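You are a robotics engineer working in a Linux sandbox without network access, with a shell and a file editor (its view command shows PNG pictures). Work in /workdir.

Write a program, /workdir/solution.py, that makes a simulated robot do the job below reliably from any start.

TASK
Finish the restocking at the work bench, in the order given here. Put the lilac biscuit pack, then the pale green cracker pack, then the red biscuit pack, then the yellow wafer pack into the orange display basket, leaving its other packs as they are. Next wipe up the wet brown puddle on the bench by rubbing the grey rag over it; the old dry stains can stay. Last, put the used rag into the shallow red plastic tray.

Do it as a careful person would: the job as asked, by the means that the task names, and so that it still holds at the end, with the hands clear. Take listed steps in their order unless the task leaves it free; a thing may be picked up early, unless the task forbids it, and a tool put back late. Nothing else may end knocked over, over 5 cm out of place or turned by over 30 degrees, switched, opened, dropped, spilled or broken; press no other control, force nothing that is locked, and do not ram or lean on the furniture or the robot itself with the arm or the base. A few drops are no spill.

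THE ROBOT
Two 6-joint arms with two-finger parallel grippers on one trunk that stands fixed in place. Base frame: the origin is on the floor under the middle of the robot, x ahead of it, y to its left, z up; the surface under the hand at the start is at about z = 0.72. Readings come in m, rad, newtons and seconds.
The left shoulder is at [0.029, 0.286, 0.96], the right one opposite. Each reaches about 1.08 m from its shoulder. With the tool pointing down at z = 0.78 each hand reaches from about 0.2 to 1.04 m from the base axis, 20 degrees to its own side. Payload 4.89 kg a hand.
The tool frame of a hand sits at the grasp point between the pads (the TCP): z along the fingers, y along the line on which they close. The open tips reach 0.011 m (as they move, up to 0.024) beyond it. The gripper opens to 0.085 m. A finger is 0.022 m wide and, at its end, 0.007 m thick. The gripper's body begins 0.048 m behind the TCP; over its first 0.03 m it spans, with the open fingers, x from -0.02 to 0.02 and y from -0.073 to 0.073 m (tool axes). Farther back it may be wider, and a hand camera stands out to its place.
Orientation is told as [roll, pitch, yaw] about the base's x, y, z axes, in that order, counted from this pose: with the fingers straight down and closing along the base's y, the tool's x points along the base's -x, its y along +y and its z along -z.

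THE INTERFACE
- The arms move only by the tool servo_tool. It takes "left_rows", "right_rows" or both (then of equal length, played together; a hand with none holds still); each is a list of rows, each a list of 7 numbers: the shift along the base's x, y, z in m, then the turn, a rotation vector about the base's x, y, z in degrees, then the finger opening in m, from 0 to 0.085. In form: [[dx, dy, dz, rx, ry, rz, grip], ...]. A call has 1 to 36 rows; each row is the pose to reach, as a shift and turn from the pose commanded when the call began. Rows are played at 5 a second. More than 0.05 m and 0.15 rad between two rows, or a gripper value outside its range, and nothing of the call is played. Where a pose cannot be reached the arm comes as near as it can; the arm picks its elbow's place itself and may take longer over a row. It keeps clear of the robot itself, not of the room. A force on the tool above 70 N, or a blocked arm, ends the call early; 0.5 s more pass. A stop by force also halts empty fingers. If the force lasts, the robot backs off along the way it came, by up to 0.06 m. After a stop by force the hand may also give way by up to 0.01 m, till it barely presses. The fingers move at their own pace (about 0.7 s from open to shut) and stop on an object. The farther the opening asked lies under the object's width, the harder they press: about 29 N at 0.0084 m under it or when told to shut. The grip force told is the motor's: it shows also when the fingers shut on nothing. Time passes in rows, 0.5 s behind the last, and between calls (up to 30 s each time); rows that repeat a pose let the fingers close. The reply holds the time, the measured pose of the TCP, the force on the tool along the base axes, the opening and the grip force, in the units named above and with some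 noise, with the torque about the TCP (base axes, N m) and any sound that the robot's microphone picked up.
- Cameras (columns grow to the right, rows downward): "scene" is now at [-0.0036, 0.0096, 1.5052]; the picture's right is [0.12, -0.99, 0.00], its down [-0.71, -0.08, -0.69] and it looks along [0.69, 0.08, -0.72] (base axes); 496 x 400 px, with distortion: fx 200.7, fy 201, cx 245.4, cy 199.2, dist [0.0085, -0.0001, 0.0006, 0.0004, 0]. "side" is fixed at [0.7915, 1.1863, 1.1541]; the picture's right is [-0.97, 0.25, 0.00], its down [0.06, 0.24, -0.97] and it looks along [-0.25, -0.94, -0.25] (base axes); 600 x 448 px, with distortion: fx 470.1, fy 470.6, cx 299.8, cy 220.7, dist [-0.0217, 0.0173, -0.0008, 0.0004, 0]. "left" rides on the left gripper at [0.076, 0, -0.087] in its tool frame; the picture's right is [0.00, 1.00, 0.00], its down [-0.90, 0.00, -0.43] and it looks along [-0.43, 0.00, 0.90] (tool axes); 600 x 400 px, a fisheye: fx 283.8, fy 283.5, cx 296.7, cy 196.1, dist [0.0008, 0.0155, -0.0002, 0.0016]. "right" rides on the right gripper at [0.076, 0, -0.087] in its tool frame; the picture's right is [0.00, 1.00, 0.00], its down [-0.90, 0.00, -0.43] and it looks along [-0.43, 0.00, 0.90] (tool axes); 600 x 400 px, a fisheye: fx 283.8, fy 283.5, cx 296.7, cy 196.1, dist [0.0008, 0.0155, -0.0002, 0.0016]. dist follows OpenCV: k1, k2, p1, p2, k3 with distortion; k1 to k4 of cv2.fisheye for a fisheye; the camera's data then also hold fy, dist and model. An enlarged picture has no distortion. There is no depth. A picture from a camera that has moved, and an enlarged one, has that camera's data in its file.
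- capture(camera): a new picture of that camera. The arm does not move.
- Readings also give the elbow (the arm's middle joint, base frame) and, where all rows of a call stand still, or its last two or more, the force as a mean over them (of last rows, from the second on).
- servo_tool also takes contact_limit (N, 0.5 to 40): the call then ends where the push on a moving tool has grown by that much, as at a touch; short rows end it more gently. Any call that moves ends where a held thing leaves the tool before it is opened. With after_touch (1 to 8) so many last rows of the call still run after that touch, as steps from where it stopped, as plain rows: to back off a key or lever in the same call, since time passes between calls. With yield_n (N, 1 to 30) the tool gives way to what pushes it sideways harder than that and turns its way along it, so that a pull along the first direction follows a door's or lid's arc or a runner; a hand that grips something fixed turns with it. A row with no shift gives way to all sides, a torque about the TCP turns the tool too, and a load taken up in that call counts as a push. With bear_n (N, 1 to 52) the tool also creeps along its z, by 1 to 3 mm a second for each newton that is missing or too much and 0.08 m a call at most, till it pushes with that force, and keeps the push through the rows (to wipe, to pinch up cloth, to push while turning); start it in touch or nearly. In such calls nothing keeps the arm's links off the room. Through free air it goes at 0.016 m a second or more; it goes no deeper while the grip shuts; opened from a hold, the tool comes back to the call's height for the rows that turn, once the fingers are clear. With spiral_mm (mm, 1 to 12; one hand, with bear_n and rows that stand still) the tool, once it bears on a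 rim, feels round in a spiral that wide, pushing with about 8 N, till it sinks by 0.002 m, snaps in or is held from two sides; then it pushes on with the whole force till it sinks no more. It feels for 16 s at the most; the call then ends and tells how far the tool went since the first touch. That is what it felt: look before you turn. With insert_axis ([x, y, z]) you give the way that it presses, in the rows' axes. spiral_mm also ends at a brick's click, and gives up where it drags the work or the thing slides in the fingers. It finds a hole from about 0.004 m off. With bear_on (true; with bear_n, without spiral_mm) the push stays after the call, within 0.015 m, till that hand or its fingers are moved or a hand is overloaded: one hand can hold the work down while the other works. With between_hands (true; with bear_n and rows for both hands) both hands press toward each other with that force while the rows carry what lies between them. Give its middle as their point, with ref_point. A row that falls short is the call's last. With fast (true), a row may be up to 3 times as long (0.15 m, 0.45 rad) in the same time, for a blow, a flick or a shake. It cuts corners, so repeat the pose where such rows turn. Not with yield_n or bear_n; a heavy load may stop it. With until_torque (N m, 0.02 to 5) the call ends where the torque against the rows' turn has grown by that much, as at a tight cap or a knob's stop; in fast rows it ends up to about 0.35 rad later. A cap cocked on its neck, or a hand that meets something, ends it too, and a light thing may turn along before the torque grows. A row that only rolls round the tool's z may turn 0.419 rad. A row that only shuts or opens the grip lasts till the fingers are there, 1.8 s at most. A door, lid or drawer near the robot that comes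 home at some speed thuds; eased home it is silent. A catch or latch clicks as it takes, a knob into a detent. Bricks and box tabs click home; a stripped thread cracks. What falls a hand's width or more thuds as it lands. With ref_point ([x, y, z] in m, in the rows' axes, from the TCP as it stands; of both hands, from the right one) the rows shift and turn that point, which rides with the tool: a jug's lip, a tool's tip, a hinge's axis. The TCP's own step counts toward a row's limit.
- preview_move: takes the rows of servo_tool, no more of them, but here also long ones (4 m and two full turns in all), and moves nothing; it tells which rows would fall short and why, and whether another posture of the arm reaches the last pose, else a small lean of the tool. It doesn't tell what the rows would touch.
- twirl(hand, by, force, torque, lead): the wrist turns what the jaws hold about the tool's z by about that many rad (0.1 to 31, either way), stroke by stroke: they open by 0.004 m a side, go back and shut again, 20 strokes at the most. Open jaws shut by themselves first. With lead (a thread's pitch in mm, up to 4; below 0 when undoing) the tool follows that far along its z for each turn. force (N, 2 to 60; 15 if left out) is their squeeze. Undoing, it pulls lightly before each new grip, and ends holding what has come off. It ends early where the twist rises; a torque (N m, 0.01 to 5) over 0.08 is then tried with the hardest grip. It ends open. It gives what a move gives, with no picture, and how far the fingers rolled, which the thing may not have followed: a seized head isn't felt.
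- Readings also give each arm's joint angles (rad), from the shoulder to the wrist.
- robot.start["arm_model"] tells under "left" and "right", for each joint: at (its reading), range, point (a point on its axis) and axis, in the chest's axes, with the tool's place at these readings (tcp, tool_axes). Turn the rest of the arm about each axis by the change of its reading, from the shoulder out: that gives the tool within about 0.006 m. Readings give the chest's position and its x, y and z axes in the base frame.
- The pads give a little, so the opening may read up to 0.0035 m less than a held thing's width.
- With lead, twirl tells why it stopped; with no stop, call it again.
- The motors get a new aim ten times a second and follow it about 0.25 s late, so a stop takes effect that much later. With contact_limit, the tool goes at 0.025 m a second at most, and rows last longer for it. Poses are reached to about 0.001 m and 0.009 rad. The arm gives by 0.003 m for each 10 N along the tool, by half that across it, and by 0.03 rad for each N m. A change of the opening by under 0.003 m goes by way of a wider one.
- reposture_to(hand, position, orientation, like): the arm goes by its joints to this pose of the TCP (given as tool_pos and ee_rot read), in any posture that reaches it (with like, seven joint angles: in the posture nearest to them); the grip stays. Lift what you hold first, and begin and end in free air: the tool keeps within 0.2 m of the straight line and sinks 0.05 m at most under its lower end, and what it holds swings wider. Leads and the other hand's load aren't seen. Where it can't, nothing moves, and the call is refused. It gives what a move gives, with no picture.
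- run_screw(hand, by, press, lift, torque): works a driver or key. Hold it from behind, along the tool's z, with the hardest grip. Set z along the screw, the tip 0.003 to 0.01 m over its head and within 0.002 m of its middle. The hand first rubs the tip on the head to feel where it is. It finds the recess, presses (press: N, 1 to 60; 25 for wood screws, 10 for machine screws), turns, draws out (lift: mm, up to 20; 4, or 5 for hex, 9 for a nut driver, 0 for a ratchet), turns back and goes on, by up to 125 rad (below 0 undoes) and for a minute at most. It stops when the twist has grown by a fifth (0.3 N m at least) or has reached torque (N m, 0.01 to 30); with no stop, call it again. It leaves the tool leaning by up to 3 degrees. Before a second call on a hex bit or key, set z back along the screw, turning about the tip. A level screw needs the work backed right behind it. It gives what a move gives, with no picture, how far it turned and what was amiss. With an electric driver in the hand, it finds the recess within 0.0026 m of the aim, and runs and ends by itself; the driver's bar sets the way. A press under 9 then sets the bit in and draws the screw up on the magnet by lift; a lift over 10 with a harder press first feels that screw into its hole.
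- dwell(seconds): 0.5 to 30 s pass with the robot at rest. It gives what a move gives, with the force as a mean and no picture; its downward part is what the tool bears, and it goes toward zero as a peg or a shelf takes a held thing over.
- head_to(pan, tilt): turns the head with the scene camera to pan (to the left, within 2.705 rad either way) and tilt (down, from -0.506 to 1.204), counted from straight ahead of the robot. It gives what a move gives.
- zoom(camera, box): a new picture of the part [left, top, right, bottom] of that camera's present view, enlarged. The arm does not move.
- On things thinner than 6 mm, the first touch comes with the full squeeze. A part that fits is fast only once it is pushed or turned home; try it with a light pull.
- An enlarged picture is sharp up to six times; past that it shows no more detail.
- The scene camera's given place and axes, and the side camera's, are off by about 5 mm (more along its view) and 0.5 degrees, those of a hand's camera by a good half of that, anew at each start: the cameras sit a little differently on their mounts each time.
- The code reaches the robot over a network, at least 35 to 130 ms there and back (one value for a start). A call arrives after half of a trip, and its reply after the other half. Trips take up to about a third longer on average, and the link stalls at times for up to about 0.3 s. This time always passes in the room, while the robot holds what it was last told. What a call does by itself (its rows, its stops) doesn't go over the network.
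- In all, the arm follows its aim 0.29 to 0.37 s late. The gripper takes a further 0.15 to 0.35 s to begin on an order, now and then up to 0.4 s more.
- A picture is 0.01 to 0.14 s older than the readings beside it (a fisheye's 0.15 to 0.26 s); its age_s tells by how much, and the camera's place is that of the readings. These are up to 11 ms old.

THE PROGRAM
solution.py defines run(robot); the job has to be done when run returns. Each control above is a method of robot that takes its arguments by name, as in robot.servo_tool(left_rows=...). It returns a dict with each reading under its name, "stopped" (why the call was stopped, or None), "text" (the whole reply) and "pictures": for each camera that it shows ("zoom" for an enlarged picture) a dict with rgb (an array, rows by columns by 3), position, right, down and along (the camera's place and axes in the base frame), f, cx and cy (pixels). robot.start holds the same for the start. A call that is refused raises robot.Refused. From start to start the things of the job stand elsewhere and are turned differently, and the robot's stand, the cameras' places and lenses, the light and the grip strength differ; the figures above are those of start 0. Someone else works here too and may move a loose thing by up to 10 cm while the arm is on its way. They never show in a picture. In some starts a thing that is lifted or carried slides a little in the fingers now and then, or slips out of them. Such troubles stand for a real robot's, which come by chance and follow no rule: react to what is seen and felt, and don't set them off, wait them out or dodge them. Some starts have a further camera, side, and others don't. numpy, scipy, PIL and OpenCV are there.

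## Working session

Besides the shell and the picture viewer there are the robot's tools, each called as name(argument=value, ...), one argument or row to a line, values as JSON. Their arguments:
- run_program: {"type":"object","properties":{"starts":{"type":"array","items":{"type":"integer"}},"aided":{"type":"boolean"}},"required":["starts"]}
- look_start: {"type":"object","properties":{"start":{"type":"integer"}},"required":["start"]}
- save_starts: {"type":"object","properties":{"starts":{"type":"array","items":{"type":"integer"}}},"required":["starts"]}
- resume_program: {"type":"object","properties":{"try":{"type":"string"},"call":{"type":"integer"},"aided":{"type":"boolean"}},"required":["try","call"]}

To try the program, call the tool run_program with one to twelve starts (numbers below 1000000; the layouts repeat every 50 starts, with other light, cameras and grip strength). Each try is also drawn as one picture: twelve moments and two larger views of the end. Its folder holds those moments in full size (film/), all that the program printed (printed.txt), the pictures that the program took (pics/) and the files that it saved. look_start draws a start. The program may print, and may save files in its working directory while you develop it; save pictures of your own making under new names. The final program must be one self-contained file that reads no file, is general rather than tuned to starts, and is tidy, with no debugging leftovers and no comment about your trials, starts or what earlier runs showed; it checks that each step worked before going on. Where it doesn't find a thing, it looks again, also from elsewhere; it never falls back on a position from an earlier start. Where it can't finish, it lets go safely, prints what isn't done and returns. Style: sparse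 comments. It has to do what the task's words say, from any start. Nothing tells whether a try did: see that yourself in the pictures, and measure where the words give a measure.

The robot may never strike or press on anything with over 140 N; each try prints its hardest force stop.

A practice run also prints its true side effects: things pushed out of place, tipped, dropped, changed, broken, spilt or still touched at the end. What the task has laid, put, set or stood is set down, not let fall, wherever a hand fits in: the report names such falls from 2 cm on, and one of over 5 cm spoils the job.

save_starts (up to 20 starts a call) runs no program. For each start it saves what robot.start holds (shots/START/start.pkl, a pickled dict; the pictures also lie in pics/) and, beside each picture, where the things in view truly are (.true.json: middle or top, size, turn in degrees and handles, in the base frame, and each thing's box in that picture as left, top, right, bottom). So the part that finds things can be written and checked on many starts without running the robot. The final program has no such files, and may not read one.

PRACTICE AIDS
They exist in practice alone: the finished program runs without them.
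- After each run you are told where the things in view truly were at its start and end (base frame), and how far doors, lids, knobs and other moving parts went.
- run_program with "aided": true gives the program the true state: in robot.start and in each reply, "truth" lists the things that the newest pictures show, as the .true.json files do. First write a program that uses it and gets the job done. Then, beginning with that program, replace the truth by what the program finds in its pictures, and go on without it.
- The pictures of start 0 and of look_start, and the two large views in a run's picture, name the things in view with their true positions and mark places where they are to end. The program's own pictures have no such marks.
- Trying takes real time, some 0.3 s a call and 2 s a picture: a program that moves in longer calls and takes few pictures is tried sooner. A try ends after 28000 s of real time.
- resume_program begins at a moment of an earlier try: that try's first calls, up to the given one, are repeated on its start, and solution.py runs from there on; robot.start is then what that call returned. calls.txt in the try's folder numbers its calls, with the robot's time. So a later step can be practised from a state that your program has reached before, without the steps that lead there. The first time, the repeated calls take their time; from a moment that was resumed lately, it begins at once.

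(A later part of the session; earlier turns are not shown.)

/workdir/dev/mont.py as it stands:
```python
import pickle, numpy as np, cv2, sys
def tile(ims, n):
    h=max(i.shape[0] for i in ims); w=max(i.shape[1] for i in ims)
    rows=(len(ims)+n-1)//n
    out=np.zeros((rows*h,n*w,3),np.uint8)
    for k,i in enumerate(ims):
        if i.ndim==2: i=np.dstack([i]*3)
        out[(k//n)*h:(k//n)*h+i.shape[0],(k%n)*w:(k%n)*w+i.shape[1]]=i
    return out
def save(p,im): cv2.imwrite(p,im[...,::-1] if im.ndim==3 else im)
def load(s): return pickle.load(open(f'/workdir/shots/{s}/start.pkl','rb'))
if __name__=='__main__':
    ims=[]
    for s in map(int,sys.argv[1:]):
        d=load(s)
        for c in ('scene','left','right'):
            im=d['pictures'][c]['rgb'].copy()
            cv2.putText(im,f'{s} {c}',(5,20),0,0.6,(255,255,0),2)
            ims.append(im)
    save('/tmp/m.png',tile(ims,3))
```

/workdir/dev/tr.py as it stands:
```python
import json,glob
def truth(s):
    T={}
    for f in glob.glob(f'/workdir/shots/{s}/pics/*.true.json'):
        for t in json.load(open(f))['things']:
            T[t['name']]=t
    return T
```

```bash
cd /workdir/dev; python3 -c "
from tr import *; from mont import *
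names=set()
for s in range(40):
    T=truth(s); d=load(s); names|=set(T)
    def f(n):
        t=T.get(n)
        if not t: return '--'
        c=t.get('centre',t.get('top'))
        return '%.2f,%.2f,%4d'%(c[0],c[1],t.get('yaw',0))
    print(s,'|'.join(f(n) for n in ['tea biscuit pack','cracker pack','cream biscuit pack','wafer pack','dust rag','red tray','orange display basket']),'side' in d['pictures'], T['dust rag']['top_z'])
print(names)
for s in range(0,40,4):
    d=load(s);T=truth(s); print(s,d['left_tool_pos'],d['right_tool_pos'],d['left_ee_rot'],d['chest position'],d['head pan, tilt'],[T[n]['size'] for n in ['tea biscuit pack','cream biscuit pack','red tray']], d['pictures']['left']['position']-d['left_tool_pos'],d['pictures']['left']['along'],d['pictures']['left']['f'],d['pictures']['scene']['f'])
"
```

```text
0 0.72,-0.23, 114|0.36,-0.27, -16|0.52,-0.06,-120|0.57,-0.36,  23|0.73,0.39,   0|0.44,0.46,  37|1.01,0.02,  90 True 0.77
1 0.64,-0.04, -68|0.30,-0.11, -47|0.45,-0.26,-169|0.50,-0.44, -10|0.63,0.34,   0|0.31,0.31, 123|0.91,-0.03,  90 True 0.77
2 0.62,0.03,-168|0.39,-0.14, -56|0.33,-0.28,  60|0.69,-0.16, -22|0.68,0.29,   0|0.38,0.28, -89|0.96,-0.08,  90 True 0.77
3 0.65,-0.05, 177|0.49,-0.34,  61|0.43,-0.53,  44|0.69,-0.17, 131|0.68,0.29,   0|0.39,0.38,   7|0.96,-0.08,  90 True 0.77
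4 0.68,0.09, 146|0.47,-0.15,  52|0.34,-0.03,  88|0.65,-0.29,-129|0.73,0.39,   0|0.43,0.37,  78|1.01,0.02,  90 True 0.77
5 0.61,-0.03,  22|0.50,-0.33,  13|0.36,-0.37,-166|0.77,-0.34,  96|0.73,0.39,   0|0.46,0.50,-105|-- True 0.77
6 0.57,0.00,-154|0.55,-0.28,-108|0.35,-0.38,-156|0.80,-0.35, 165|0.73,0.39,   0|0.41,0.51,  11|1.01,0.02,  90 True 0.77
7 0.67,-0.18, 129|0.35,-0.11,-114|0.34,-0.47, -55|0.68,-0.06,-164|0.68,0.34,   0|0.37,0.39, 167|-- True 0.77
8 0.71,0.13, -50|0.37,-0.36, -86|0.47,-0.14, -81|0.65,-0.32, 176|0.73,0.39,   0|0.42,0.40,-117|1.01,0.02,  90 True 0.77
9 0.67,0.03, 121|0.50,-0.35,-115|0.38,-0.28, -94|0.66,-0.17,  75|0.73,0.29,   0|0.49,0.35,  88|1.01,-0.08,  90 True 0.77
10 0.71,0.05,  94|0.48,-0.46,  46|0.43,-0.11,  -3|0.65,-0.23,  62|0.68,0.34,   0|0.39,0.44,  41|0.96,-0.03,  90 True 0.77
11 0.70,0.05, -76|0.36,-0.35,-103|0.49,-0.42, 169|0.65,-0.34,  66|0.73,0.39,   0|0.39,0.48, -78|-- True 0.77
12 0.58,-0.03,-140|0.39,-0.14,-138|0.49,-0.49,  99|0.56,-0.29, 135|0.68,0.29,   0|0.34,0.39,-111|0.96,-0.08,  90 True 0.77
13 0.65,-0.19,  71|0.53,-0.14, -19|0.40,-0.50, 124|0.61,-0.40, 153|0.73,0.29,   0|0.41,0.25,  26|1.01,-0.08,  90 True 0.77
14 0.57,-0.06,-106|0.36,-0.04, -36|0.34,-0.29,  69|0.66,-0.03,  92|0.73,0.39,   0|0.41,0.42,-168|-- True 0.77
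15 0.73,0.06, -51|0.46,-0.25,-125|0.40,-0.40, 166|0.72,-0.29,  -4|0.73,0.39,   0|0.39,0.46, 101|-- True 0.77
16 0.65,-0.10, 123|0.46,-0.42, 178|0.31,-0.08,  75|0.58,-0.33,-164|0.63,0.29,   0|0.34,0.41, -88|0.91,-0.08,  90 True 0.77
17 0.75,-0.28,-154|0.45,-0.21,  36|0.39,-0.40, 129|0.76,-0.42, 119|0.73,0.34,   0|0.42,0.35,-153|0.92,0.01,   2 True 0.77
18 0.67,0.05, -13|0.47,-0.51,-120|0.39,-0.36, -16|0.57,-0.18, 167|0.68,0.29,   0|0.38,0.41, -21|0.96,-0.08,  90 True 0.77
19 0.61,0.06,  16|0.35,-0.35, -49|0.46,-0.12,-155|0.49,-0.38,  14|0.63,0.39,   0|0.32,0.37,  90|0.91,0.02,  90 True 0.77
20 0.67,-0.16,-114|0.44,-0.04,  73|0.37,-0.29, 106|0.56,-0.37, -25|0.68,0.34,   0|0.40,0.45, 169|0.96,-0.03,  90 True 0.77
21 0.64,-0.03, 128|0.35,-0.34, 170|0.36,-0.20, -47|0.71,-0.30,-123|0.73,0.34,   0|0.47,0.29,  94|1.01,-0.03,  90 True 0.77
22 0.55,-0.04, -57|0.39,-0.42,  74|0.38,-0.03,  99|0.53,-0.38, -99|0.68,0.34,   0|0.39,0.43,  78|0.96,-0.03,  90 True 0.77
23 0.70,-0.10, 156|0.54,-0.42,-164|0.46,-0.23, 102|0.61,-0.29,  -4|0.73,0.34,   0|0.42,0.40,-164|1.01,-0.03,  90 True 0.77
24 0.58,-0.01,-178|0.35,-0.24,  72|0.45,-0.38, -87|0.71,-0.11, 151|0.73,0.39,   0|0.43,0.48, -91|1.01,0.02,  90 True 0.77
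25 0.62,-0.05, 127|0.50,-0.35,-131|0.35,-0.15,  61|0.64,-0.29,  16|0.68,0.34,   0|0.44,0.41, -94|0.96,-0.03,  90 True 0.77
26 0.52,-0.03,-180|0.30,-0.14, 164|0.42,-0.25, -90|0.54,-0.25, -67|0.68,0.34,   0|0.36,0.32,  53|0.96,-0.03,  90 True 0.77
27 0.68,-0.11,  65|0.39,-0.07, 108|0.43,-0.38,  42|0.64,-0.32,-161|0.68,0.34,   0|0.35,0.38, 111|0.96,-0.03,  90 True 0.77
28 0.66,-0.11,-135|0.38,-0.12,-166|0.49,-0.26, 126|0.69,-0.34,  71|0.68,0.34,   0|0.33,0.36,  93|-- True 0.77
29 0.67,-0.25, -84|0.51,-0.44, 147|0.48,-0.20, 101|0.77,-0.36,-167|0.73,0.34,   0|0.45,0.41,  94|0.93,0.01,-179 True 0.77
30 0.58,-0.05,-132|0.29,-0.27, -60|0.42,-0.40, 112|0.69,-0.24,-116|0.68,0.39,   0|0.35,0.44,-119|0.96,0.02,  90 True 0.77
31 0.58,0.05,-116|0.42,-0.39, -74|0.33,-0.08,-107|0.66,-0.35,   3|0.68,0.34,   0|0.36,0.36,-153|-- True 0.77
32 0.63,-0.02,  43|0.49,-0.20, -76|0.29,-0.16, 133|0.53,-0.45,  63|0.68,0.34,   0|0.43,0.32,-103|0.96,-0.03,  90 True 0.77
33 0.59,-0.07,-163|0.38,-0.41, 137|0.31,-0.27,  29|0.63,-0.37, -91|0.63,0.34,   0|0.33,0.32,  68|0.91,-0.03,  90 True 0.77
34 0.54,-0.10, -36|0.46,-0.26,   4|0.32,-0.21,  72|0.60,-0.44, 151|0.68,0.29,   0|0.39,0.37,-163|0.91,-0.05, 175 True 0.77
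35 0.61,0.09,  63|0.35,-0.44,-158|0.46,-0.42, -73|0.54,-0.07, -50|0.68,0.34,   0|0.37,0.37,  43|0.94,-0.00, 179 True 0.77
36 0.64,-0.09,-166|0.39,-0.09,-133|0.39,-0.44,-172|0.61,-0.29,-119|0.68,0.34,   0|0.34,0.32, 104|0.96,-0.03,  90 True 0.77
37 0.62,-0.28, -16|0.44,-0.47,  53|0.41,-0.07,-141|0.74,-0.13,   8|0.73,0.34,   0|0.43,0.29, 155|1.01,-0.03,  90 True 0.77
38 0.76,-0.14,-105|0.37,-0.27, 158|0.56,-0.47, -72|0.72,-0.27, -29|0.73,0.34,   0|0.41,0.36, 133|1.01,-0.03,  90 True 0.77
39 0.60,-0.01, -55|0.44,-0.05,  32|0.40,-0.23, -80|0.81,-0.43,-158|0.73,0.34,   0|0.41,0.29,  10|-- True 0.77
{'cake bar', 'plastic tray', 'cream biscuit pack', 'crisp bag', 'sandwich biscuit pack', 'tea biscuit pack', 'wafer pack', 'cracker pack', 'red tray', 'dust rag', 'orange display basket'}
0 [0.5328, 0.1737, 1.1309] [0.6334, -0.3116, 1.1319] [0.0, 0.0, 0.0] [-0.0001, -0.0001, 0.96] [0.115, 0.803] [[0.092, 0.068, 0.011], [0.12, 0.055, 0.013], [0.248, 0.148]] [-0.0762 -0.0004  0.0863] [ 4.302e-01 -3.000e-04 -9.028e-01] 283.8 200.7
4 [0.5502, 0.2687, 1.1139] [0.5665, -0.2572, 1.1435] [0.0, 0.0, 0.0] [0.0, 0.0, 0.96] [0.283, 0.883] [[0.092, 0.068, 0.011], [0.12, 0.055, 0.013], [0.248, 0.148]] [-0.0762 -0.0002  0.0864] [ 4.297e-01 -6.000e-04 -9.029e-01] 283.8 233.1
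8 [0.5457, 0.1293, 1.1124] [0.4848, -0.2812, 1.1957] [0.0, 0.0, 0.0] [0.0001, 0.0001, 0.9602] [0.119, 0.827] [[0.092, 0.068, 0.011], [0.12, 0.055, 0.013], [0.248, 0.148]] [-0.0766 -0.0004  0.0862] [ 4.312e-01 -3.000e-04 -9.023e-01] 283.8 257.4
12 [0.4642, 0.0978, 1.1936] [0.5574, -0.4418, 1.1932] [0.0, 0.0, 0.0] [0.0002, 0.0001, 0.9601] [-0.023, 0.834] [[0.092, 0.068, 0.011], [0.12, 0.055, 0.013], [0.248, 0.148]] [-0.0764  0.0003  0.0862] [ 4.300e-01 -8.000e-04 -9.029e-01] 283.8 189.5
16 [0.4661, 0.088, 1.198] [0.5623, -0.4554, 1.1219] [0.0, 0.0, 0.0] [-0.0002, 0.0001, 0.9599] [0.098, 0.953] [[0.092, 0.068, 0.011], [0.12, 0.055, 0.013], [0.248, 0.148]] [-0.0763 -0.0004  0.0863] [ 0.4311  0.0012 -0.9023] 283.8 244.8
20 [0.6279, 0.2133, 1.1134] [0.6356, -0.44, 1.1354] [0.0, 0.0, 0.0] [0.0003, -0.0001, 0.9601] [0.124, 0.885] [[0.092, 0.068, 0.011], [0.12, 0.055, 0.013], [0.248, 0.148]] [-0.0765  0.      0.086 ] [ 4.308e-01 -5.000e-04 -9.024e-01] 283.8 256.4
24 [0.461, 0.1106, 1.1858] [0.5108, -0.2309, 1.134] [0.0, 0.0, 0.0] [-0.0002, 0.0001, 0.9601] [0.103, 0.871] [[0.092, 0.068, 0.011], [0.12, 0.055, 0.013], [0.248, 0.148]] [-0.0765 -0.0004  0.0862] [ 0.429  -0.0022 -0.9033] 283.8 232.5
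28 [0.5342, 0.1698, 1.1054] [0.5959, -0.3347, 1.1419] [0.0, 0.0, 0.002] [-0.0, 0.0, 0.9601] [0.232, 0.838] [[0.092, 0.068, 0.011], [0.12, 0.055, 0.013], [0.248, 0.148]] [-0.0764 -0.0003  0.086 ] [ 4.316e-01  1.000e-04 -9.021e-01] 283.8 230.4
32 [0.4585, 0.1201, 1.1964] [0.586, -0.3503, 1.1451] [0.0, 0.0, 0.0] [0.0002, -0.0001, 0.9599] [0.031, 0.922] [[0.092, 0.068, 0.011], [0.12, 0.055, 0.013], [0.248, 0.148]] [-0.0763 -0.0002  0.0862] [ 0.4303 -0.     -0.9027] 283.8 256.2
36 [0.5464, 0.1257, 1.1246] [0.5894, -0.3712, 1.1046] [0.0, 0.0, 0.001] [-0.0, 0.0001, 0.96] [0.105, 0.981] [[0.092, 0.068, 0.011], [0.12, 0.055, 0.013], [0.248, 0.148]] [-0.0764  0.      0.0862] [ 0.4318 -0.002  -0.902 ] 283.8 197.6
```

```bash
cd /workdir/dev; python3 -c "
from tr import *; from mont import *
for s in range(40):
    T=truth(s)
    for n in T:
        if n in ['cake bar', 'plastic tray','crisp bag', 'sandwich biscuit pack'] or (s in (17,29,34,35) and 'basket' in n): print(s,T[n])
"; python3 mont.py 17 29 34 35
```

```text
1 {'name': 'sandwich biscuit pack', 'centre': [0.913, -0.14, 0.753], 'size': [0.114, 0.055, 0.015], 'yaw': 89.0, 'tilt': 90, 'foot_top_z': [0.725, 0.781], 'box': [198, 289, 248, 310]}
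1 {'name': 'crisp bag', 'centre': [0.895, -0.309, 0.741], 'size': [0.118, 0.172, 0.042], 'yaw': 91.0, 'tilt': 0, 'foot_top_z': [0.72, 0.762], 'box': [134, 256, 167, 279]}
4 {'name': 'plastic tray', 'centre': [0.426, 0.374, 0.734], 'size': [0.27, 0.17, 0.028], 'yaw': 78.0, 'tilt': 0, 'foot_top_z': [0.72, 0.748], 'box': [270, -23, 461, 118]}
14 {'name': 'plastic tray', 'centre': [0.406, 0.424, 0.734], 'size': [0.27, 0.17, 0.028], 'yaw': -168.0, 'tilt': 0, 'foot_top_z': [0.72, 0.748], 'box': [346, -31, 472, 150]}
16 {'name': 'crisp bag', 'centre': [0.625, -0.69, 0.745], 'size': [0.114, 0.172, 0.042], 'yaw': 94.0, 'tilt': 0, 'foot_top_z': [0.724, 0.766], 'box': [12, 158, 45, 216]}
17 {'name': 'orange display basket', 'top': [0.924, 0.011, 0.726], 'size': [0.36, 0.25], 'yaw': 2.0}
17 {'name': 'sandwich biscuit pack', 'centre': [0.811, 0.036, 0.753], 'size': [0.114, 0.055, 0.015], 'yaw': 1.0, 'tilt': 90, 'foot_top_z': [0.725, 0.781], 'box': [254, 221, 265, 282]}
20 {'name': 'cake bar', 'centre': [0.859, 0.102, 0.752], 'size': [0.096, 0.053, 0.018], 'yaw': 90.0, 'tilt': 90, 'foot_top_z': [0.725, 0.779]}
20 {'name': 'crisp bag', 'centre': [0.675, -0.64, 0.745], 'size': [0.114, 0.172, 0.042], 'yaw': 94.0, 'tilt': 0, 'foot_top_z': [0.724, 0.766], 'box': [-35, 129, -1, 195]}
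26 {'name': 'crisp bag', 'centre': [0.675, -0.64, 0.745], 'size': [0.114, 0.172, 0.042], 'yaw': 94.0, 'tilt': 0, 'foot_top_z': [0.724, 0.766], 'box': [-3, 160, 28, 217]}
29 {'name': 'orange display basket', 'top': [0.931, 0.011, 0.726], 'size': [0.36, 0.25], 'yaw': -179.0}
30 {'name': 'cake bar', 'centre': [0.839, 0.151, 0.752], 'size': [0.096, 0.053, 0.018], 'yaw': 90.0, 'tilt': 90, 'foot_top_z': [0.725, 0.779], 'box': [270, 240, 307, 260]}
34 {'name': 'orange display basket', 'top': [0.906, -0.047, 0.726], 'size': [0.36, 0.25], 'yaw': 175.0}
34 {'name': 'crisp bag', 'centre': [0.675, -0.69, 0.745], 'size': [0.114, 0.172, 0.042], 'yaw': 94.0, 'tilt': 0, 'foot_top_z': [0.724, 0.766], 'box': [10, 183, 45, 241]}
35 {'name': 'orange display basket', 'top': [0.945, -0.001, 0.726], 'size': [0.36, 0.25], 'yaw': 179.0}
```

View /tmp/m.png

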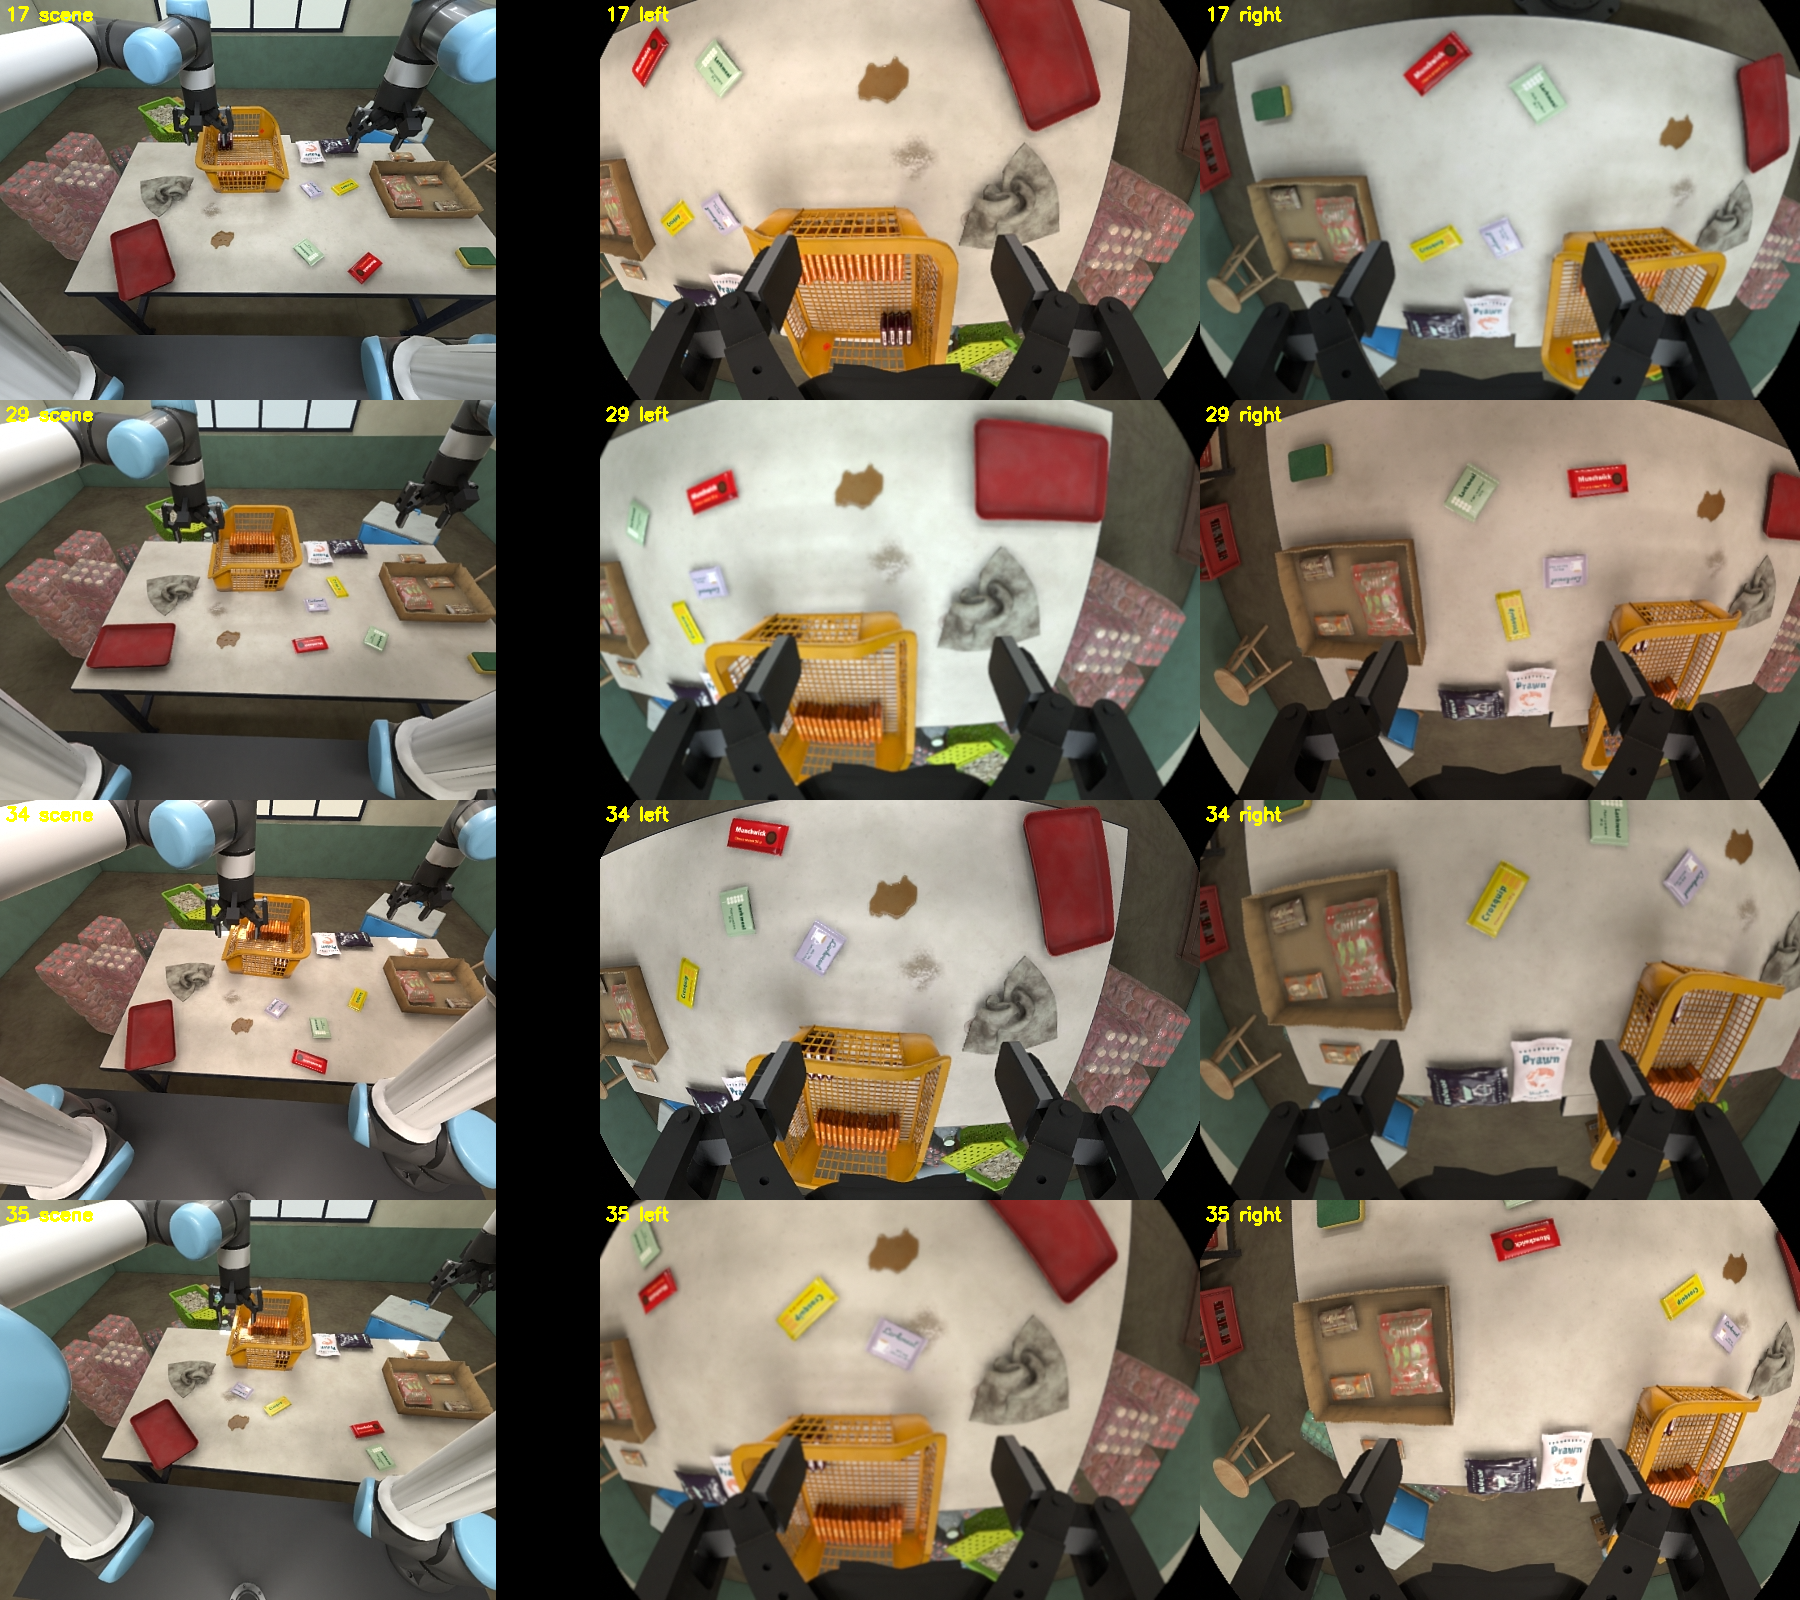

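```bash
cd /workdir; cat > solution.py <<'E'
import numpy as np, pickle
from scipy.spatial.transform import Rotation as Rot
def run(robot):
    st=dict(robot.start); log=[]
    def upd(r):
        st.update(r); return r
    def go(hand,p,rpy,g=0.085):
        p0=np.array(st[hand+'_tool_pos']); R0=Rot.from_euler('xyz',st[hand+'_ee_rot'])
        rv=(Rot.from_euler('xyz',rpy,degrees=True)*R0.inv()).as_rotvec(); d=np.array(p)-p0
        n=int(max(np.linalg.norm(d)/0.04,np.linalg.norm(rv)/0.13))+1
        rows=[[*(d*k/n),*np.degrees(rv*k/n),g] for k in range(1,n+1)]
        r=upd(robot.servo_tool(**{hand+'_rows':[[float(v) for v in q] for q in rows]}))
        print(r['text'],list(r.keys()),list(r.get('pictures',{})))
    def cap(c,box=None):
        r=robot.capture(camera=c) if box is None else robot.zoom(camera=c,box=box)
        print(c,r['text'][:600], r.get('truth'))
        log.extend(r['pictures'].values())
    cap('side',[0,180,200,330])
    go('left',[0.5,0.4,1.13],[0,0,0])
    cap('scene',[210,125,330,215])
    go('left',[0.9,0.05,1.15],[0,0,0]); cap('left')
    go('left',[0.93,0.05,1.05],[0,-15,0]); cap('left'); cap('side')
    go('left',[0.85,0.25,1.05],[0,0,-80]); cap('left'); cap('side')
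    go('left',[0.85,0.1,1.1],[0,0,-150]); cap('left'); cap('side');cap('side',[0,0,330,250])
    go('left',[0.7,0.3,1.1],[0,0,-70])
    go('left',[0.7,0.3,0.95],[0,0,-15]); cap('left'); cap('side',[150,20,450,260])
    go('left',[0.7,0.3,0.95],[0,0,75]); cap('side',[150,20,450,260])
    go('right',[0.9,-0.25,1.05],[0,0,70]); cap('right'); cap('side')
    pickle.dump(log,open('log.pkl','wb'))
E
```

```text
(no output)
```

run_program(
  starts=[0],
  aided=true,
)

```text
start 0: the program ran to its end; ended at 25 s after 24 calls; force stops 0; side effects: none; picture: runs/003_start0/film.png
truly, at the start (base frame, m): tea biscuit pack middle [0.72, -0.229, 0.725], turned 114.0 degrees; orange display basket top [1.01, 0.018, 0.726], turned 90.0 degrees; cracker pack middle [0.362, -0.273, 0.725], turned -16.0 degrees; cream biscuit pack middle [0.515, -0.06, 0.727], turned -120.0 degrees; wafer pack middle [0.568, -0.36, 0.725], turned 23.0 degrees; dust rag middle [0.726, 0.387, 0.733], its own corners [[0.728, 0.364, 0.723], [0.596, 0.392, 0.723], [0.79, 0.519, 0.724], [0.815, 0.286, 0.725]], 62% lying open; red tray top [0.436, 0.462, 0.724], turned 37.0 degrees
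truly, at the end (base frame, m): tea biscuit pack middle [0.72, -0.229, 0.725], turned 114.0 degrees; orange display basket top [1.01, 0.018, 0.726], turned 90.0 degrees; cracker pack middle [0.362, -0.273, 0.725], turned -16.0 degrees; cream biscuit pack middle [0.515, -0.06, 0.727], turned -120.0 degrees; wafer pack middle [0.568, -0.36, 0.725], turned 23.0 degrees; dust rag middle [0.726, 0.387, 0.733], its own corners [[0.728, 0.364, 0.723], [0.596, 0.392, 0.723], [0.79, 0.519, 0.724], [0.815, 0.286, 0.725]], 62% lying open; red tray top [0.436, 0.462, 0.724], turned 37.0 degrees; cake bar middle [0.889, 0.151, 0.752], turned 90.0 degrees; crisp bag middle [0.995, -0.259, 0.741], turned 91.0 degrees; cake bar middle [0.909, 0.152, 0.752], turned 90.0 degrees; sandwich biscuit pack middle [0.904, -0.091, 0.753], turned 88.0 degrees; cake bar middle [0.928, 0.151, 0.752], turned 90.0 degrees; sandwich biscuit pack middle [0.919, -0.088, 0.753], turned 88.0 degrees; sandwich biscuit pack middle [0.935, -0.09, 0.753], turned 88.0 degrees; sandwich biscuit pack middle [0.95, -0.092, 0.753], turned 88.0 degrees; sandwich biscuit pack middle [0.966, -0.091, 0.753], turned 88.0 degrees
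 [0.114, 0.055, 0.015], 'yaw': 88.0, 'tilt': 90, 'foot_top_z': [0.725, 0.781]}]
side taken [{'name': 'tea biscuit pack', 'centre': [0.72, -0.229, 0.725], 'size': [0.092, 0.068, 0.011], 'yaw': 114.0, 'tilt': 0, 'foot_top_z': [0.72, 0.731]}, {'name': 'orange display basket', 'top': [1.01, 0.018, 0.726], 'size': [0.36, 0.25], 'yaw': 90.0}, {'name': 'cracker pack', 'centre': [0.362, -0.273, 0.725], 'size': [0.092, 0.068, 0.011], 'yaw': -16.0, 'tilt': 0, 'foot_top_z': [0.72, 0.731]}, {'name': 'cream biscuit pack', 'centre': [0.515, -0.06, 0.727], 'size': [0.12, 0.055, 0.013], 'yaw': -120.0, 'tilt': 0, 'foot_top_z': [0.72, 0.733]}, {'name': 'wafer pack', 'centre': [0.568, -0.36, 0.725], 'size': [0.12, 0.055, 0.009], 'yaw': 23.0, 'tilt': 0, 'foot_top_z': [0.72, 0.729]}, {'name': 'dust rag', 'centre': [0.726, 0.387, 0.733], 'corners': [[0.596, 0.392, 0.723], [0.711, 0.302, 0.74], [0.815, 0.286, 0.725], [0.79, 0.519, 0.724]], 'top_z': 0.77, 'own_corners': [[0.728, 0.364, 0.723], [0.596, 0.392, 0.723], [0.79, 0.519, 0.724], [0.815, 0.286, 0.725]], 'lies_open': 0.62}, {'name': 'red tray', 'top': [0.436, 0.462, 0.724], 'size': [0.248, 0.148], 'yaw': 37.0}, {'name': 'cake bar', 'centre': [0.889, 0.151, 0.752], 'size': [0.096, 0.053, 0.018], 'yaw': 90.0, 'tilt': 90, 'foot_top_z': [0.725, 0.779]}, {'name': 'crisp bag', 'centre': [0.995, -0.259, 0.741], 'size': [0.118, 0.172, 0.042], 'yaw': 91.0, 'tilt': 0, 'foot_top_z': [0.72, 0.762]}, {'name': 'cake bar', 'centre': [0.909, 0.152, 0.752], 'size': [0.096, 0.053, 0.018], 'yaw': 90.0, 'tilt': 90, 'foot_top_z': [0.725, 0.779]}, {'name': 'sandwich biscuit pack', 'centre': [0.904, -0.091, 0.753], 'size': [0.114, 0.055, 0.015], 'yaw': 88.0, 'tilt': 90, 'foot_top_z': [0.725, 0.781]}, {'name': 'cake bar', 'centre': [0.928, 0.151, 0.752], 'size':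 [0.096, 0.053, 0.018], 'yaw': 90.0, 'tilt': 90, 'foot_top_z': [0.725, 0.779]}, {'name': 'sandwich biscuit pack', 'centre': [0.919, -0.088, 0.753], 'size': [0.114, 0.055, 0.015], 'yaw': 88.0, 'tilt': 90, 'foot_top_z': [0.725, 0.781]}, {'name': 'sandwich biscuit pack', 'centre': [0.935, -0.09, 0.753], 'size': [0.114, 0.055, 0.015], 'yaw': 88.0, 'tilt': 90, 'foot_top_z': [0.725, 0.781]}, {'name': 'sandwich biscuit pack', 'centre': [0.95, -0.092, 0.753], 'size': [0.114, 0.055, 0.015], 'yaw': 88.0, 'tilt': 90, 'foot_top_z': [0.725, 0.781]}, {'name': 'sandwich biscuit pack', 'centre': [0.966, -0.091, 0.753], 'size': [0.114, 0.055, 0.015], 'yaw': 88.0, 'tilt': 90, 'foot_top_z': [0.725, 0.781]}]
```

```bash
cd /workdir/runs/003_start0; ls . pics film; cat calls.txt | cut -c1-200; head -32 printed.txt | cut -c1-700; cd /workdir/dev; python3 -c "
from mont import *
L=pickle.load(open('../runs/003_start0/log.pkl','rb'))
print([(l['rgb'].shape,l['f'],l.get('model')) for l in L])
save('/tmp/m.png',tile([L[i]['rgb'] for i in (2,3,5,7,10,13)],3))
save('/tmp/m2.png',tile([L[i]['rgb'] for i in (0,1,4,9,11,12)],3))
"
```

```text
.:
calls.txt
film
film.png
log.pkl
pics
printed.txt
solution.py

film:
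00_0s.png
01_0s.png
02_5s.png
03_5s.png
04_13s.png
05_13s.png
06_18s.png
07_18s.png
08_24s.png
09_24s.png
10_25s.png
11_25s.png

pics:
000_left.json
000_left.png
000_right.json
000_right.png
000_scene.json
000_scene.png
000_side.json
000_side.png
001_zoom.json
001_zoom.png
003_zoom.json
003_zoom.png
006_left.json
006_left.png
008_left.json
008_left.png
009_side.json
009_side.png
011_left.json
011_left.png
012_side.json
012_side.png
015_left.json
015_left.png
016_side.json
016_side.png
017_zoom.json
017_zoom.png
021_left.json
021_left.png
022_zoom.json
022_zoom.png
024_zoom.json
024_zoom.png
027_right.json
027_right.png
028_side.json
028_side.png
1 0.1 s zoom
2 2.1 s servo_tool
3 2.2 s zoom
4 5.4 s servo_tool
5 5.5 s capture
6 6.6 s servo_tool
7 6.8 s capture
8 6.9 s capture
9 9.8 s servo_tool
10 9.9 s capture
11 10.0 s capture
12 12.6 s servo_tool
13 12.7 s capture
14 12.8 s capture
15 12.9 s zoom
16 15.5 s servo_tool
17 17.9 s servo_tool
18 18.0 s capture
19 18.1 s zoom
20 21.5 s servo_tool
21 21.6 s zoom
22 24.4 s servo_tool
23 24.5 s capture
24 24.6 s capture
side 2.96 times; it has an f, cx and cy of its own [{'name': 'tea biscuit pack', 'centre': [0.72, -0.229, 0.725], 'size': [0.092, 0.068, 0.011], 'yaw': 114.0, 'tilt': 0, 'foot_top_z': [0.72, 0.731]}, {'name': 'orange display basket', 'top': [1.01, 0.018, 0.726], 'size': [0.36, 0.25], 'yaw': 90.0}, {'name': 'cracker pack', 'centre': [0.362, -0.273, 0.725], 'size': [0.092, 0.068, 0.011], 'yaw': -16.0, 'tilt': 0, 'foot_top_z': [0.72, 0.731]}, {'name': 'cream biscuit pack', 'centre': [0.515, -0.06, 0.727], 'size': [0.12, 0.055, 0.013], 'yaw': -120.0, 'tilt': 0, 'foot_top_z': [0.72, 0.733]}, {'name': 'wafer pack', 'centre': [0.568, -0.36, 0.725], 'size': [0.12, 0.055, 0.009], 'yaw': 23.0, 'tilt':
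clock: 2.1
left_tool_pos: [0.4982, 0.4022, 1.1295]
left_ee_rot: [-0.004, -0.002, 0.0]
left_ft_force: [-0.4, 0.8, 0.0]
left_ft_torque: [0.02, -0.01, 0.01]
left_gripper_width: 0.0853
left_finger_force: 0.1
left_joint angles: [-0.272, -0.176, 0.0, 1.765, 1.588, 1.567, -0.272]
left_elbow: [-0.0106, 0.3911, 1.3786]
right_tool_pos: [0.6334, -0.3116, 1.132]
right_ee_rot: [0.0, 0.0, 0.0]
right_ft_force: [0.4, 0.0, 0.2]
right_ft_torque: [-0.04, 0.0, -0.03]
right_gripper_width: 0.0852
right_finger_force: 0.2
right_joint angles: [-0.045, 0.18, 0.0, 1.401, 1.581, 1.571, -0.045]
right_elbow: [0.1381, -0.4155, 1.3786]
left joints allow a turn about the tool's z of: [2.793, -3.316]
chest position: [-0.0001, -0.0001, 0.96]
chest axes: [[1.0, 0.0001, 0.0], [-0.0001, 1.0, 0.0], [0.0, 0.0, 1.0]]
head pan, tilt: [0.115, 0.803] ['stopped', 'text', 'clock', 'left_tool_pos', 'left_ee_rot', 'left_ft_force', 'left_ft_torque', 'left_gripper_width', 'left_finger_force', 'left_joint angles', 'left_elbow', 'right_tool_pos', 'right_ee_rot', 'right_ft_force', 'right_ft_torque', 'right_gripper_width', 'right_finger_force', 'right_joint angles', 'right_elbow', "left joints allow a turn about the tool's z of", 'chest position', 'chest axes', 'head pan, tilt', 'truth', 'pictures'] []
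scene 4.14 times; it has an f, cx and cy of its own [{'name': 'tea biscuit pack', 'centre': [0.72, -0.229, 0.725], 'size': [0.092, 0.068, 0.011], 'yaw': 114.0, 'tilt': 0, 'foot_top_z': [0.72, 0.731]}, {'name': 'orange display basket', 'top': [1.01, 0.018, 0.726], 'size': [0.36, 0.25], 'yaw': 90.0}, {'name': 'cracker pack', 'centre': [0.362, -0.273, 0.725], 'size': [0.092, 0.068, 0.011], 'yaw': -16.0, 'tilt': 0, 'foot_top_z': [0.72, 0.731]}, {'name': 'cream biscuit pack', 'centre': [0.515, -0.06, 0.727], 'size': [0.12, 0.055, 0.013], 'yaw': -120.0, 'tilt': 0, 'foot_top_z': [0.72, 0.733]}, {'name': 'wafer pack', 'centre': [0.568, -0.36, 0.725], 'size': [0.12, 0.055, 0.009], 'yaw': 23.0, 'tilt'
clock: 5.4
left_tool_pos: [0.8132, 0.1241, 1.1439]
left_ee_rot: [0.004, -0.005, 0.0]
left_ft_force: [-0.2, 0.1, 0.8]
left_ft_torque: [-0.02, -0.03, 0.01]
left_gripper_width: 0.0853
left_finger_force: 0.1
left_joint angles: [0.209, 1.002, 0.0, 0.044, 1.051, 1.574, 0.209]
left_elbow: [0.4095, 0.3368, 1.1902]
[((447, 600, 3), 1391.8, None), ((394, 496, 3), 830.9, None), ((400, 600, 3), 283.8, 'fisheye'), ((400, 600, 3), 283.8, 'fisheye'), ((448, 600, 3), 470.1, 'radial'), ((400, 600, 3), 283.8, 'fisheye'), ((448, 600, 3), 470.1, 'radial'), ((400, 600, 3), 283.8, 'fisheye'), ((448, 600, 3), 470.1, 'radial'), ((447, 600, 3), 835.6, None), ((400, 600, 3), 283.8, 'fisheye'), ((447, 600, 3), 872.5, None), ((447, 600, 3), 872.5, None), ((400, 600, 3), 283.8, 'fisheye'), ((448, 600, 3), 470.1, 'radial')]
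```

View /tmp/m.png

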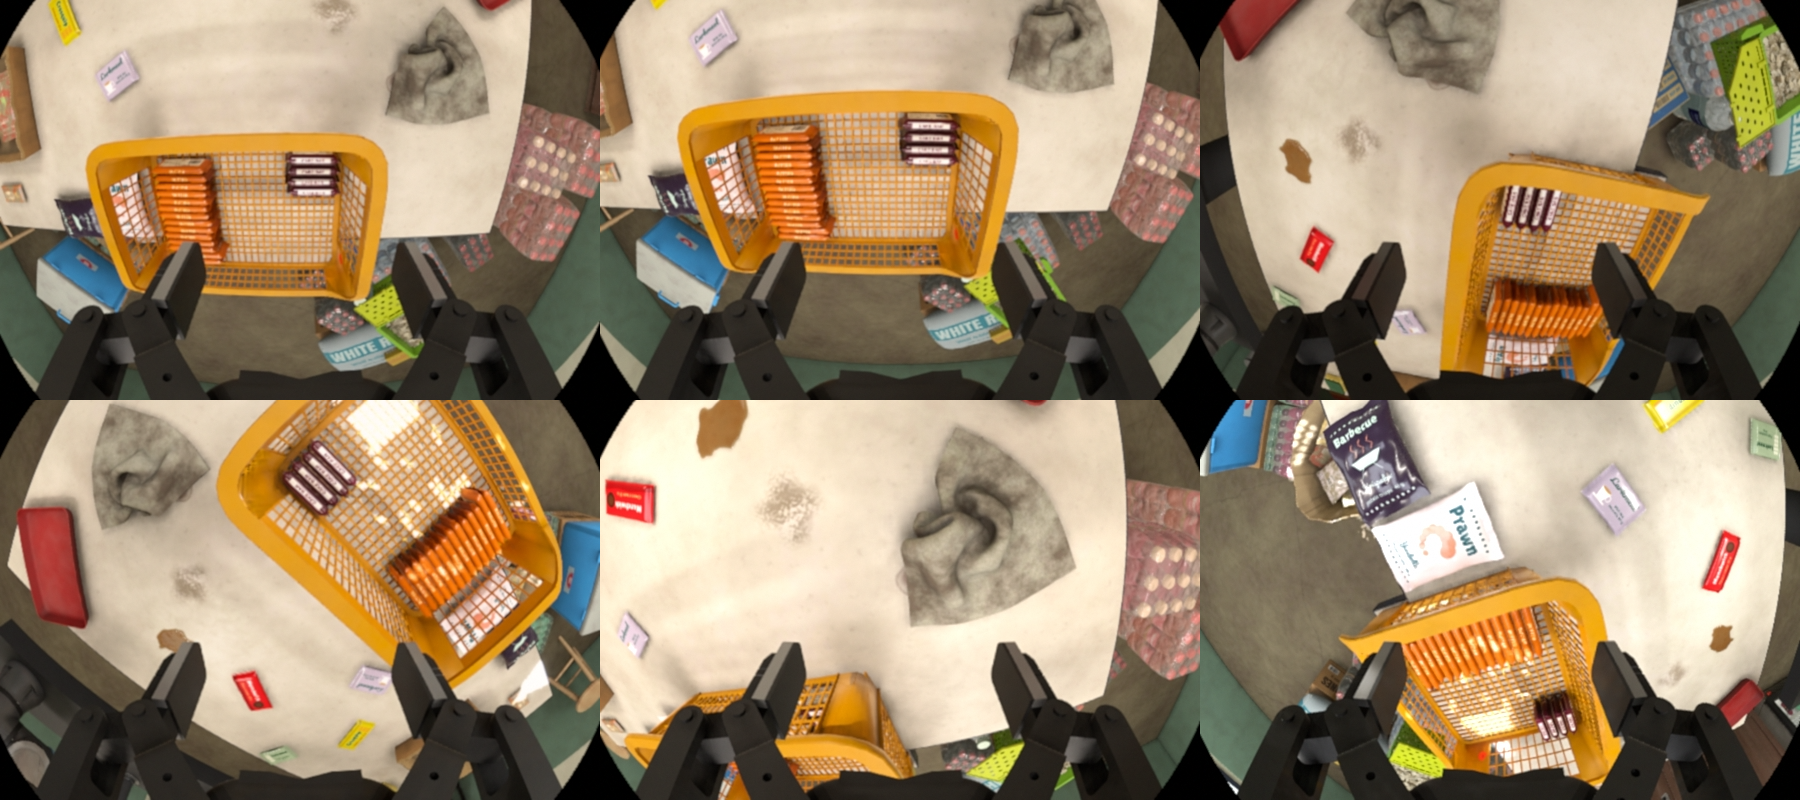

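View /tmp/m2.png

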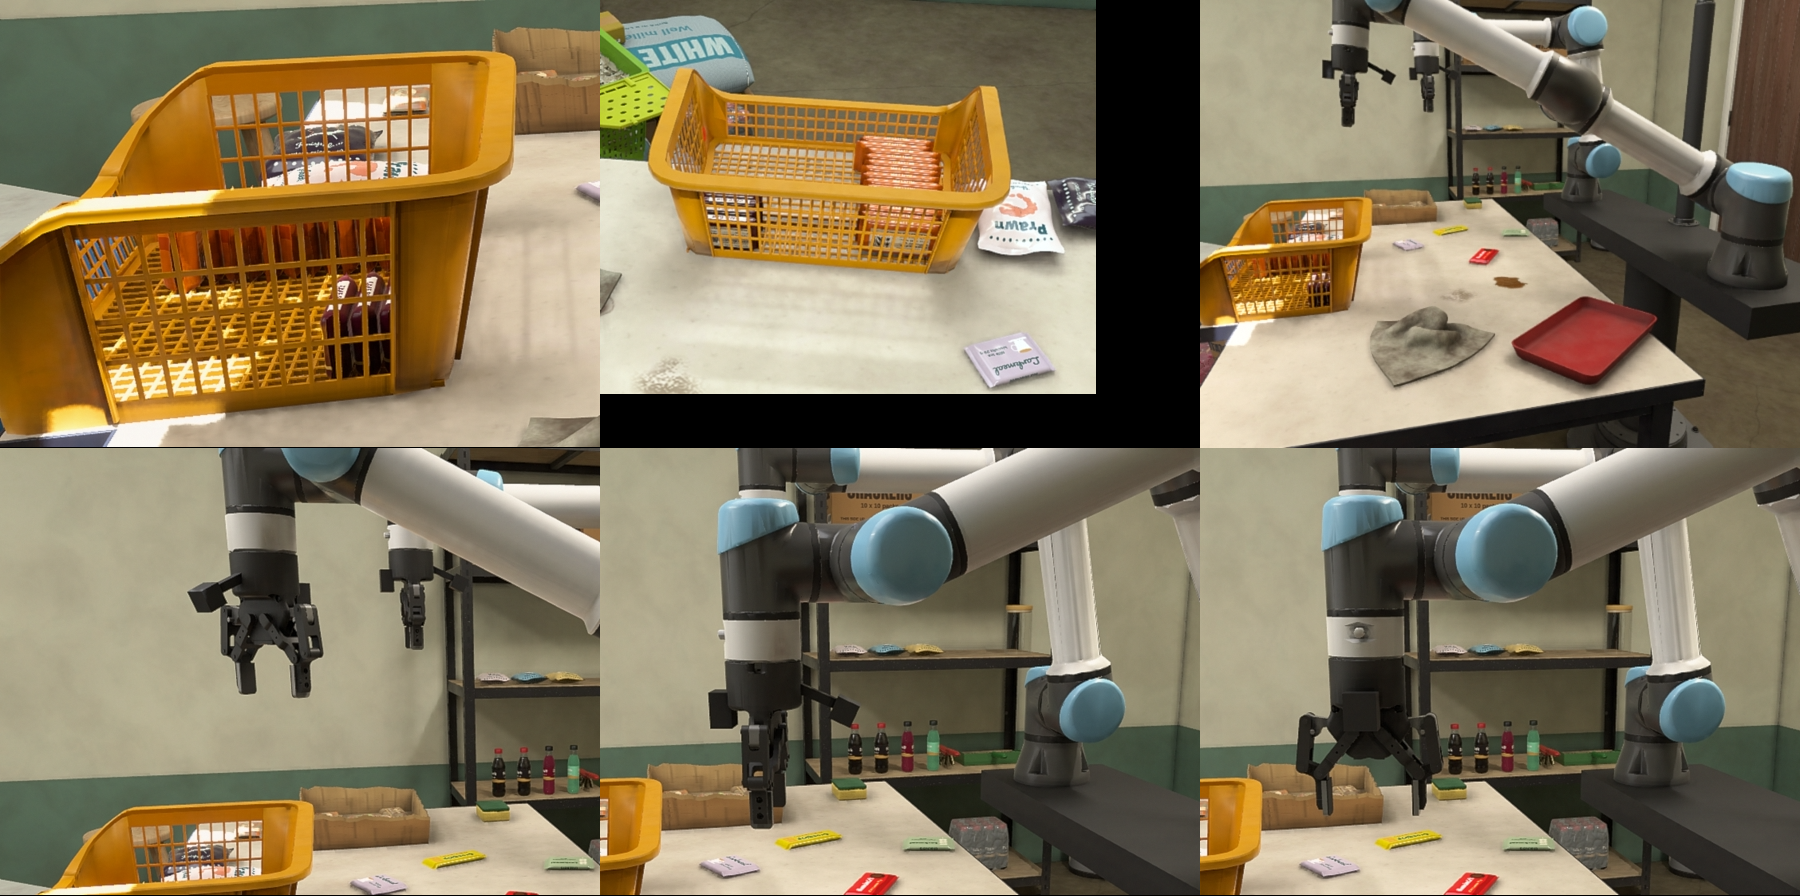

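```bash
cd /workdir/dev; cat > cam.py <<'E'
import numpy as np, cv2
def project(pic,P):
    P=np.asarray(P,float)-pic['position']
    x,y,z=P@np.asarray(pic['right']),P@np.asarray(pic['down']),P@np.asarray(pic['along'])
    k=pic.get('dist'); m=pic.get('model')
    if m=='fisheye':
        r=np.hypot(x,y)+1e-12; t=np.arctan2(r,z); t2=t*t
        s=t*(1+t2*(k[0]+t2*(k[1]+t2*(k[2]+t2*k[3]))))/r
        u,v=x*s,y*s
    else:
        z=np.maximum(z,1e-3); u,v=x/z,y/z
        if m:
            r2=u*u+v*v; s=1+r2*(k[0]+r2*(k[1]+r2*k[4]))
            u,v=u*s+2*k[2]*u*v+k[3]*(r2+2*u*u), v*s+k[2]*(r2+2*v*v)+2*k[3]*u*v
    return np.stack([pic['f']*u+pic['cx'],pic.get('fy',pic['f'])*v+pic['cy']],-1)
def ray(pic,uv):
    u=(uv[0]-pic['cx'])/pic['f']; v=(uv[1]-pic['cy'])/pic.get('fy',pic['f'])
    if pic.get('model')=='fisheye':
        k=pic['dist']; rd=np.hypot(u,v); t=rd
        for _ in range(20):
            t2=t*t; t=rd/(1+t2*(k[0]+t2*(k[1]+t2*(k[2]+t2*k[3]))))
        d=np.array([u/rd*np.sin(t),v/rd*np.sin(t),np.cos(t)])
    else: d=np.array([u,v,1])
    d=d[0]*np.array(pic['right'])+d[1]*np.array(pic['down'])+d[2]*np.array(pic['along'])
    return d/np.linalg.norm(d)
def plane(pic,o,a,b,na,nb,res):
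    o,a,b=map(np.array,(o,a,b))
    P=o+np.arange(na)[None,:,None]*res*a+np.arange(nb)[:,None,None]*res*b
    uv=project(pic,P).astype(np.float32)
    return cv2.remap(pic['rgb'],uv[...,0],uv[...,1],cv2.INTER_CUBIC)
def grid(im,step):
    im=im.copy(); im[::step]=im[::step]//2+np.array([0,0,127],np.uint8); im[:,::step]=im[:,::step]//2+np.array([0,0,127],np.uint8); return im
E
python3 -c "
from mont import *; from cam import *
L=pickle.load(open('../runs/003_start0/log.pkl','rb'))
ims=[]
for z in (0.87,0.885,0.90):
    A=[plane(L[i],[1.21,0.268,z],[0,-1,0],[-1,0,0],500,400,0.001) for i in (1,2,7,13)]
    ims.append(grid(np.mean(A,0).astype(np.uint8),50))
for i in (2,7,1):
    ims.append(grid(plane(L[i],[1.21,0.268,0.885],[0,-1,0],[-1,0,0],500,400,0.001),50))
for i,z in ((2,0.726),(7,0.726),(2,0.78)):
    ims.append(grid(plane(L[i],[1.21,0.268,z],[0,-1,0],[-1,0,0],500,400,0.001),50))
save('/tmp/m.png',tile(ims,3))
"
```

```text
(no output)
```

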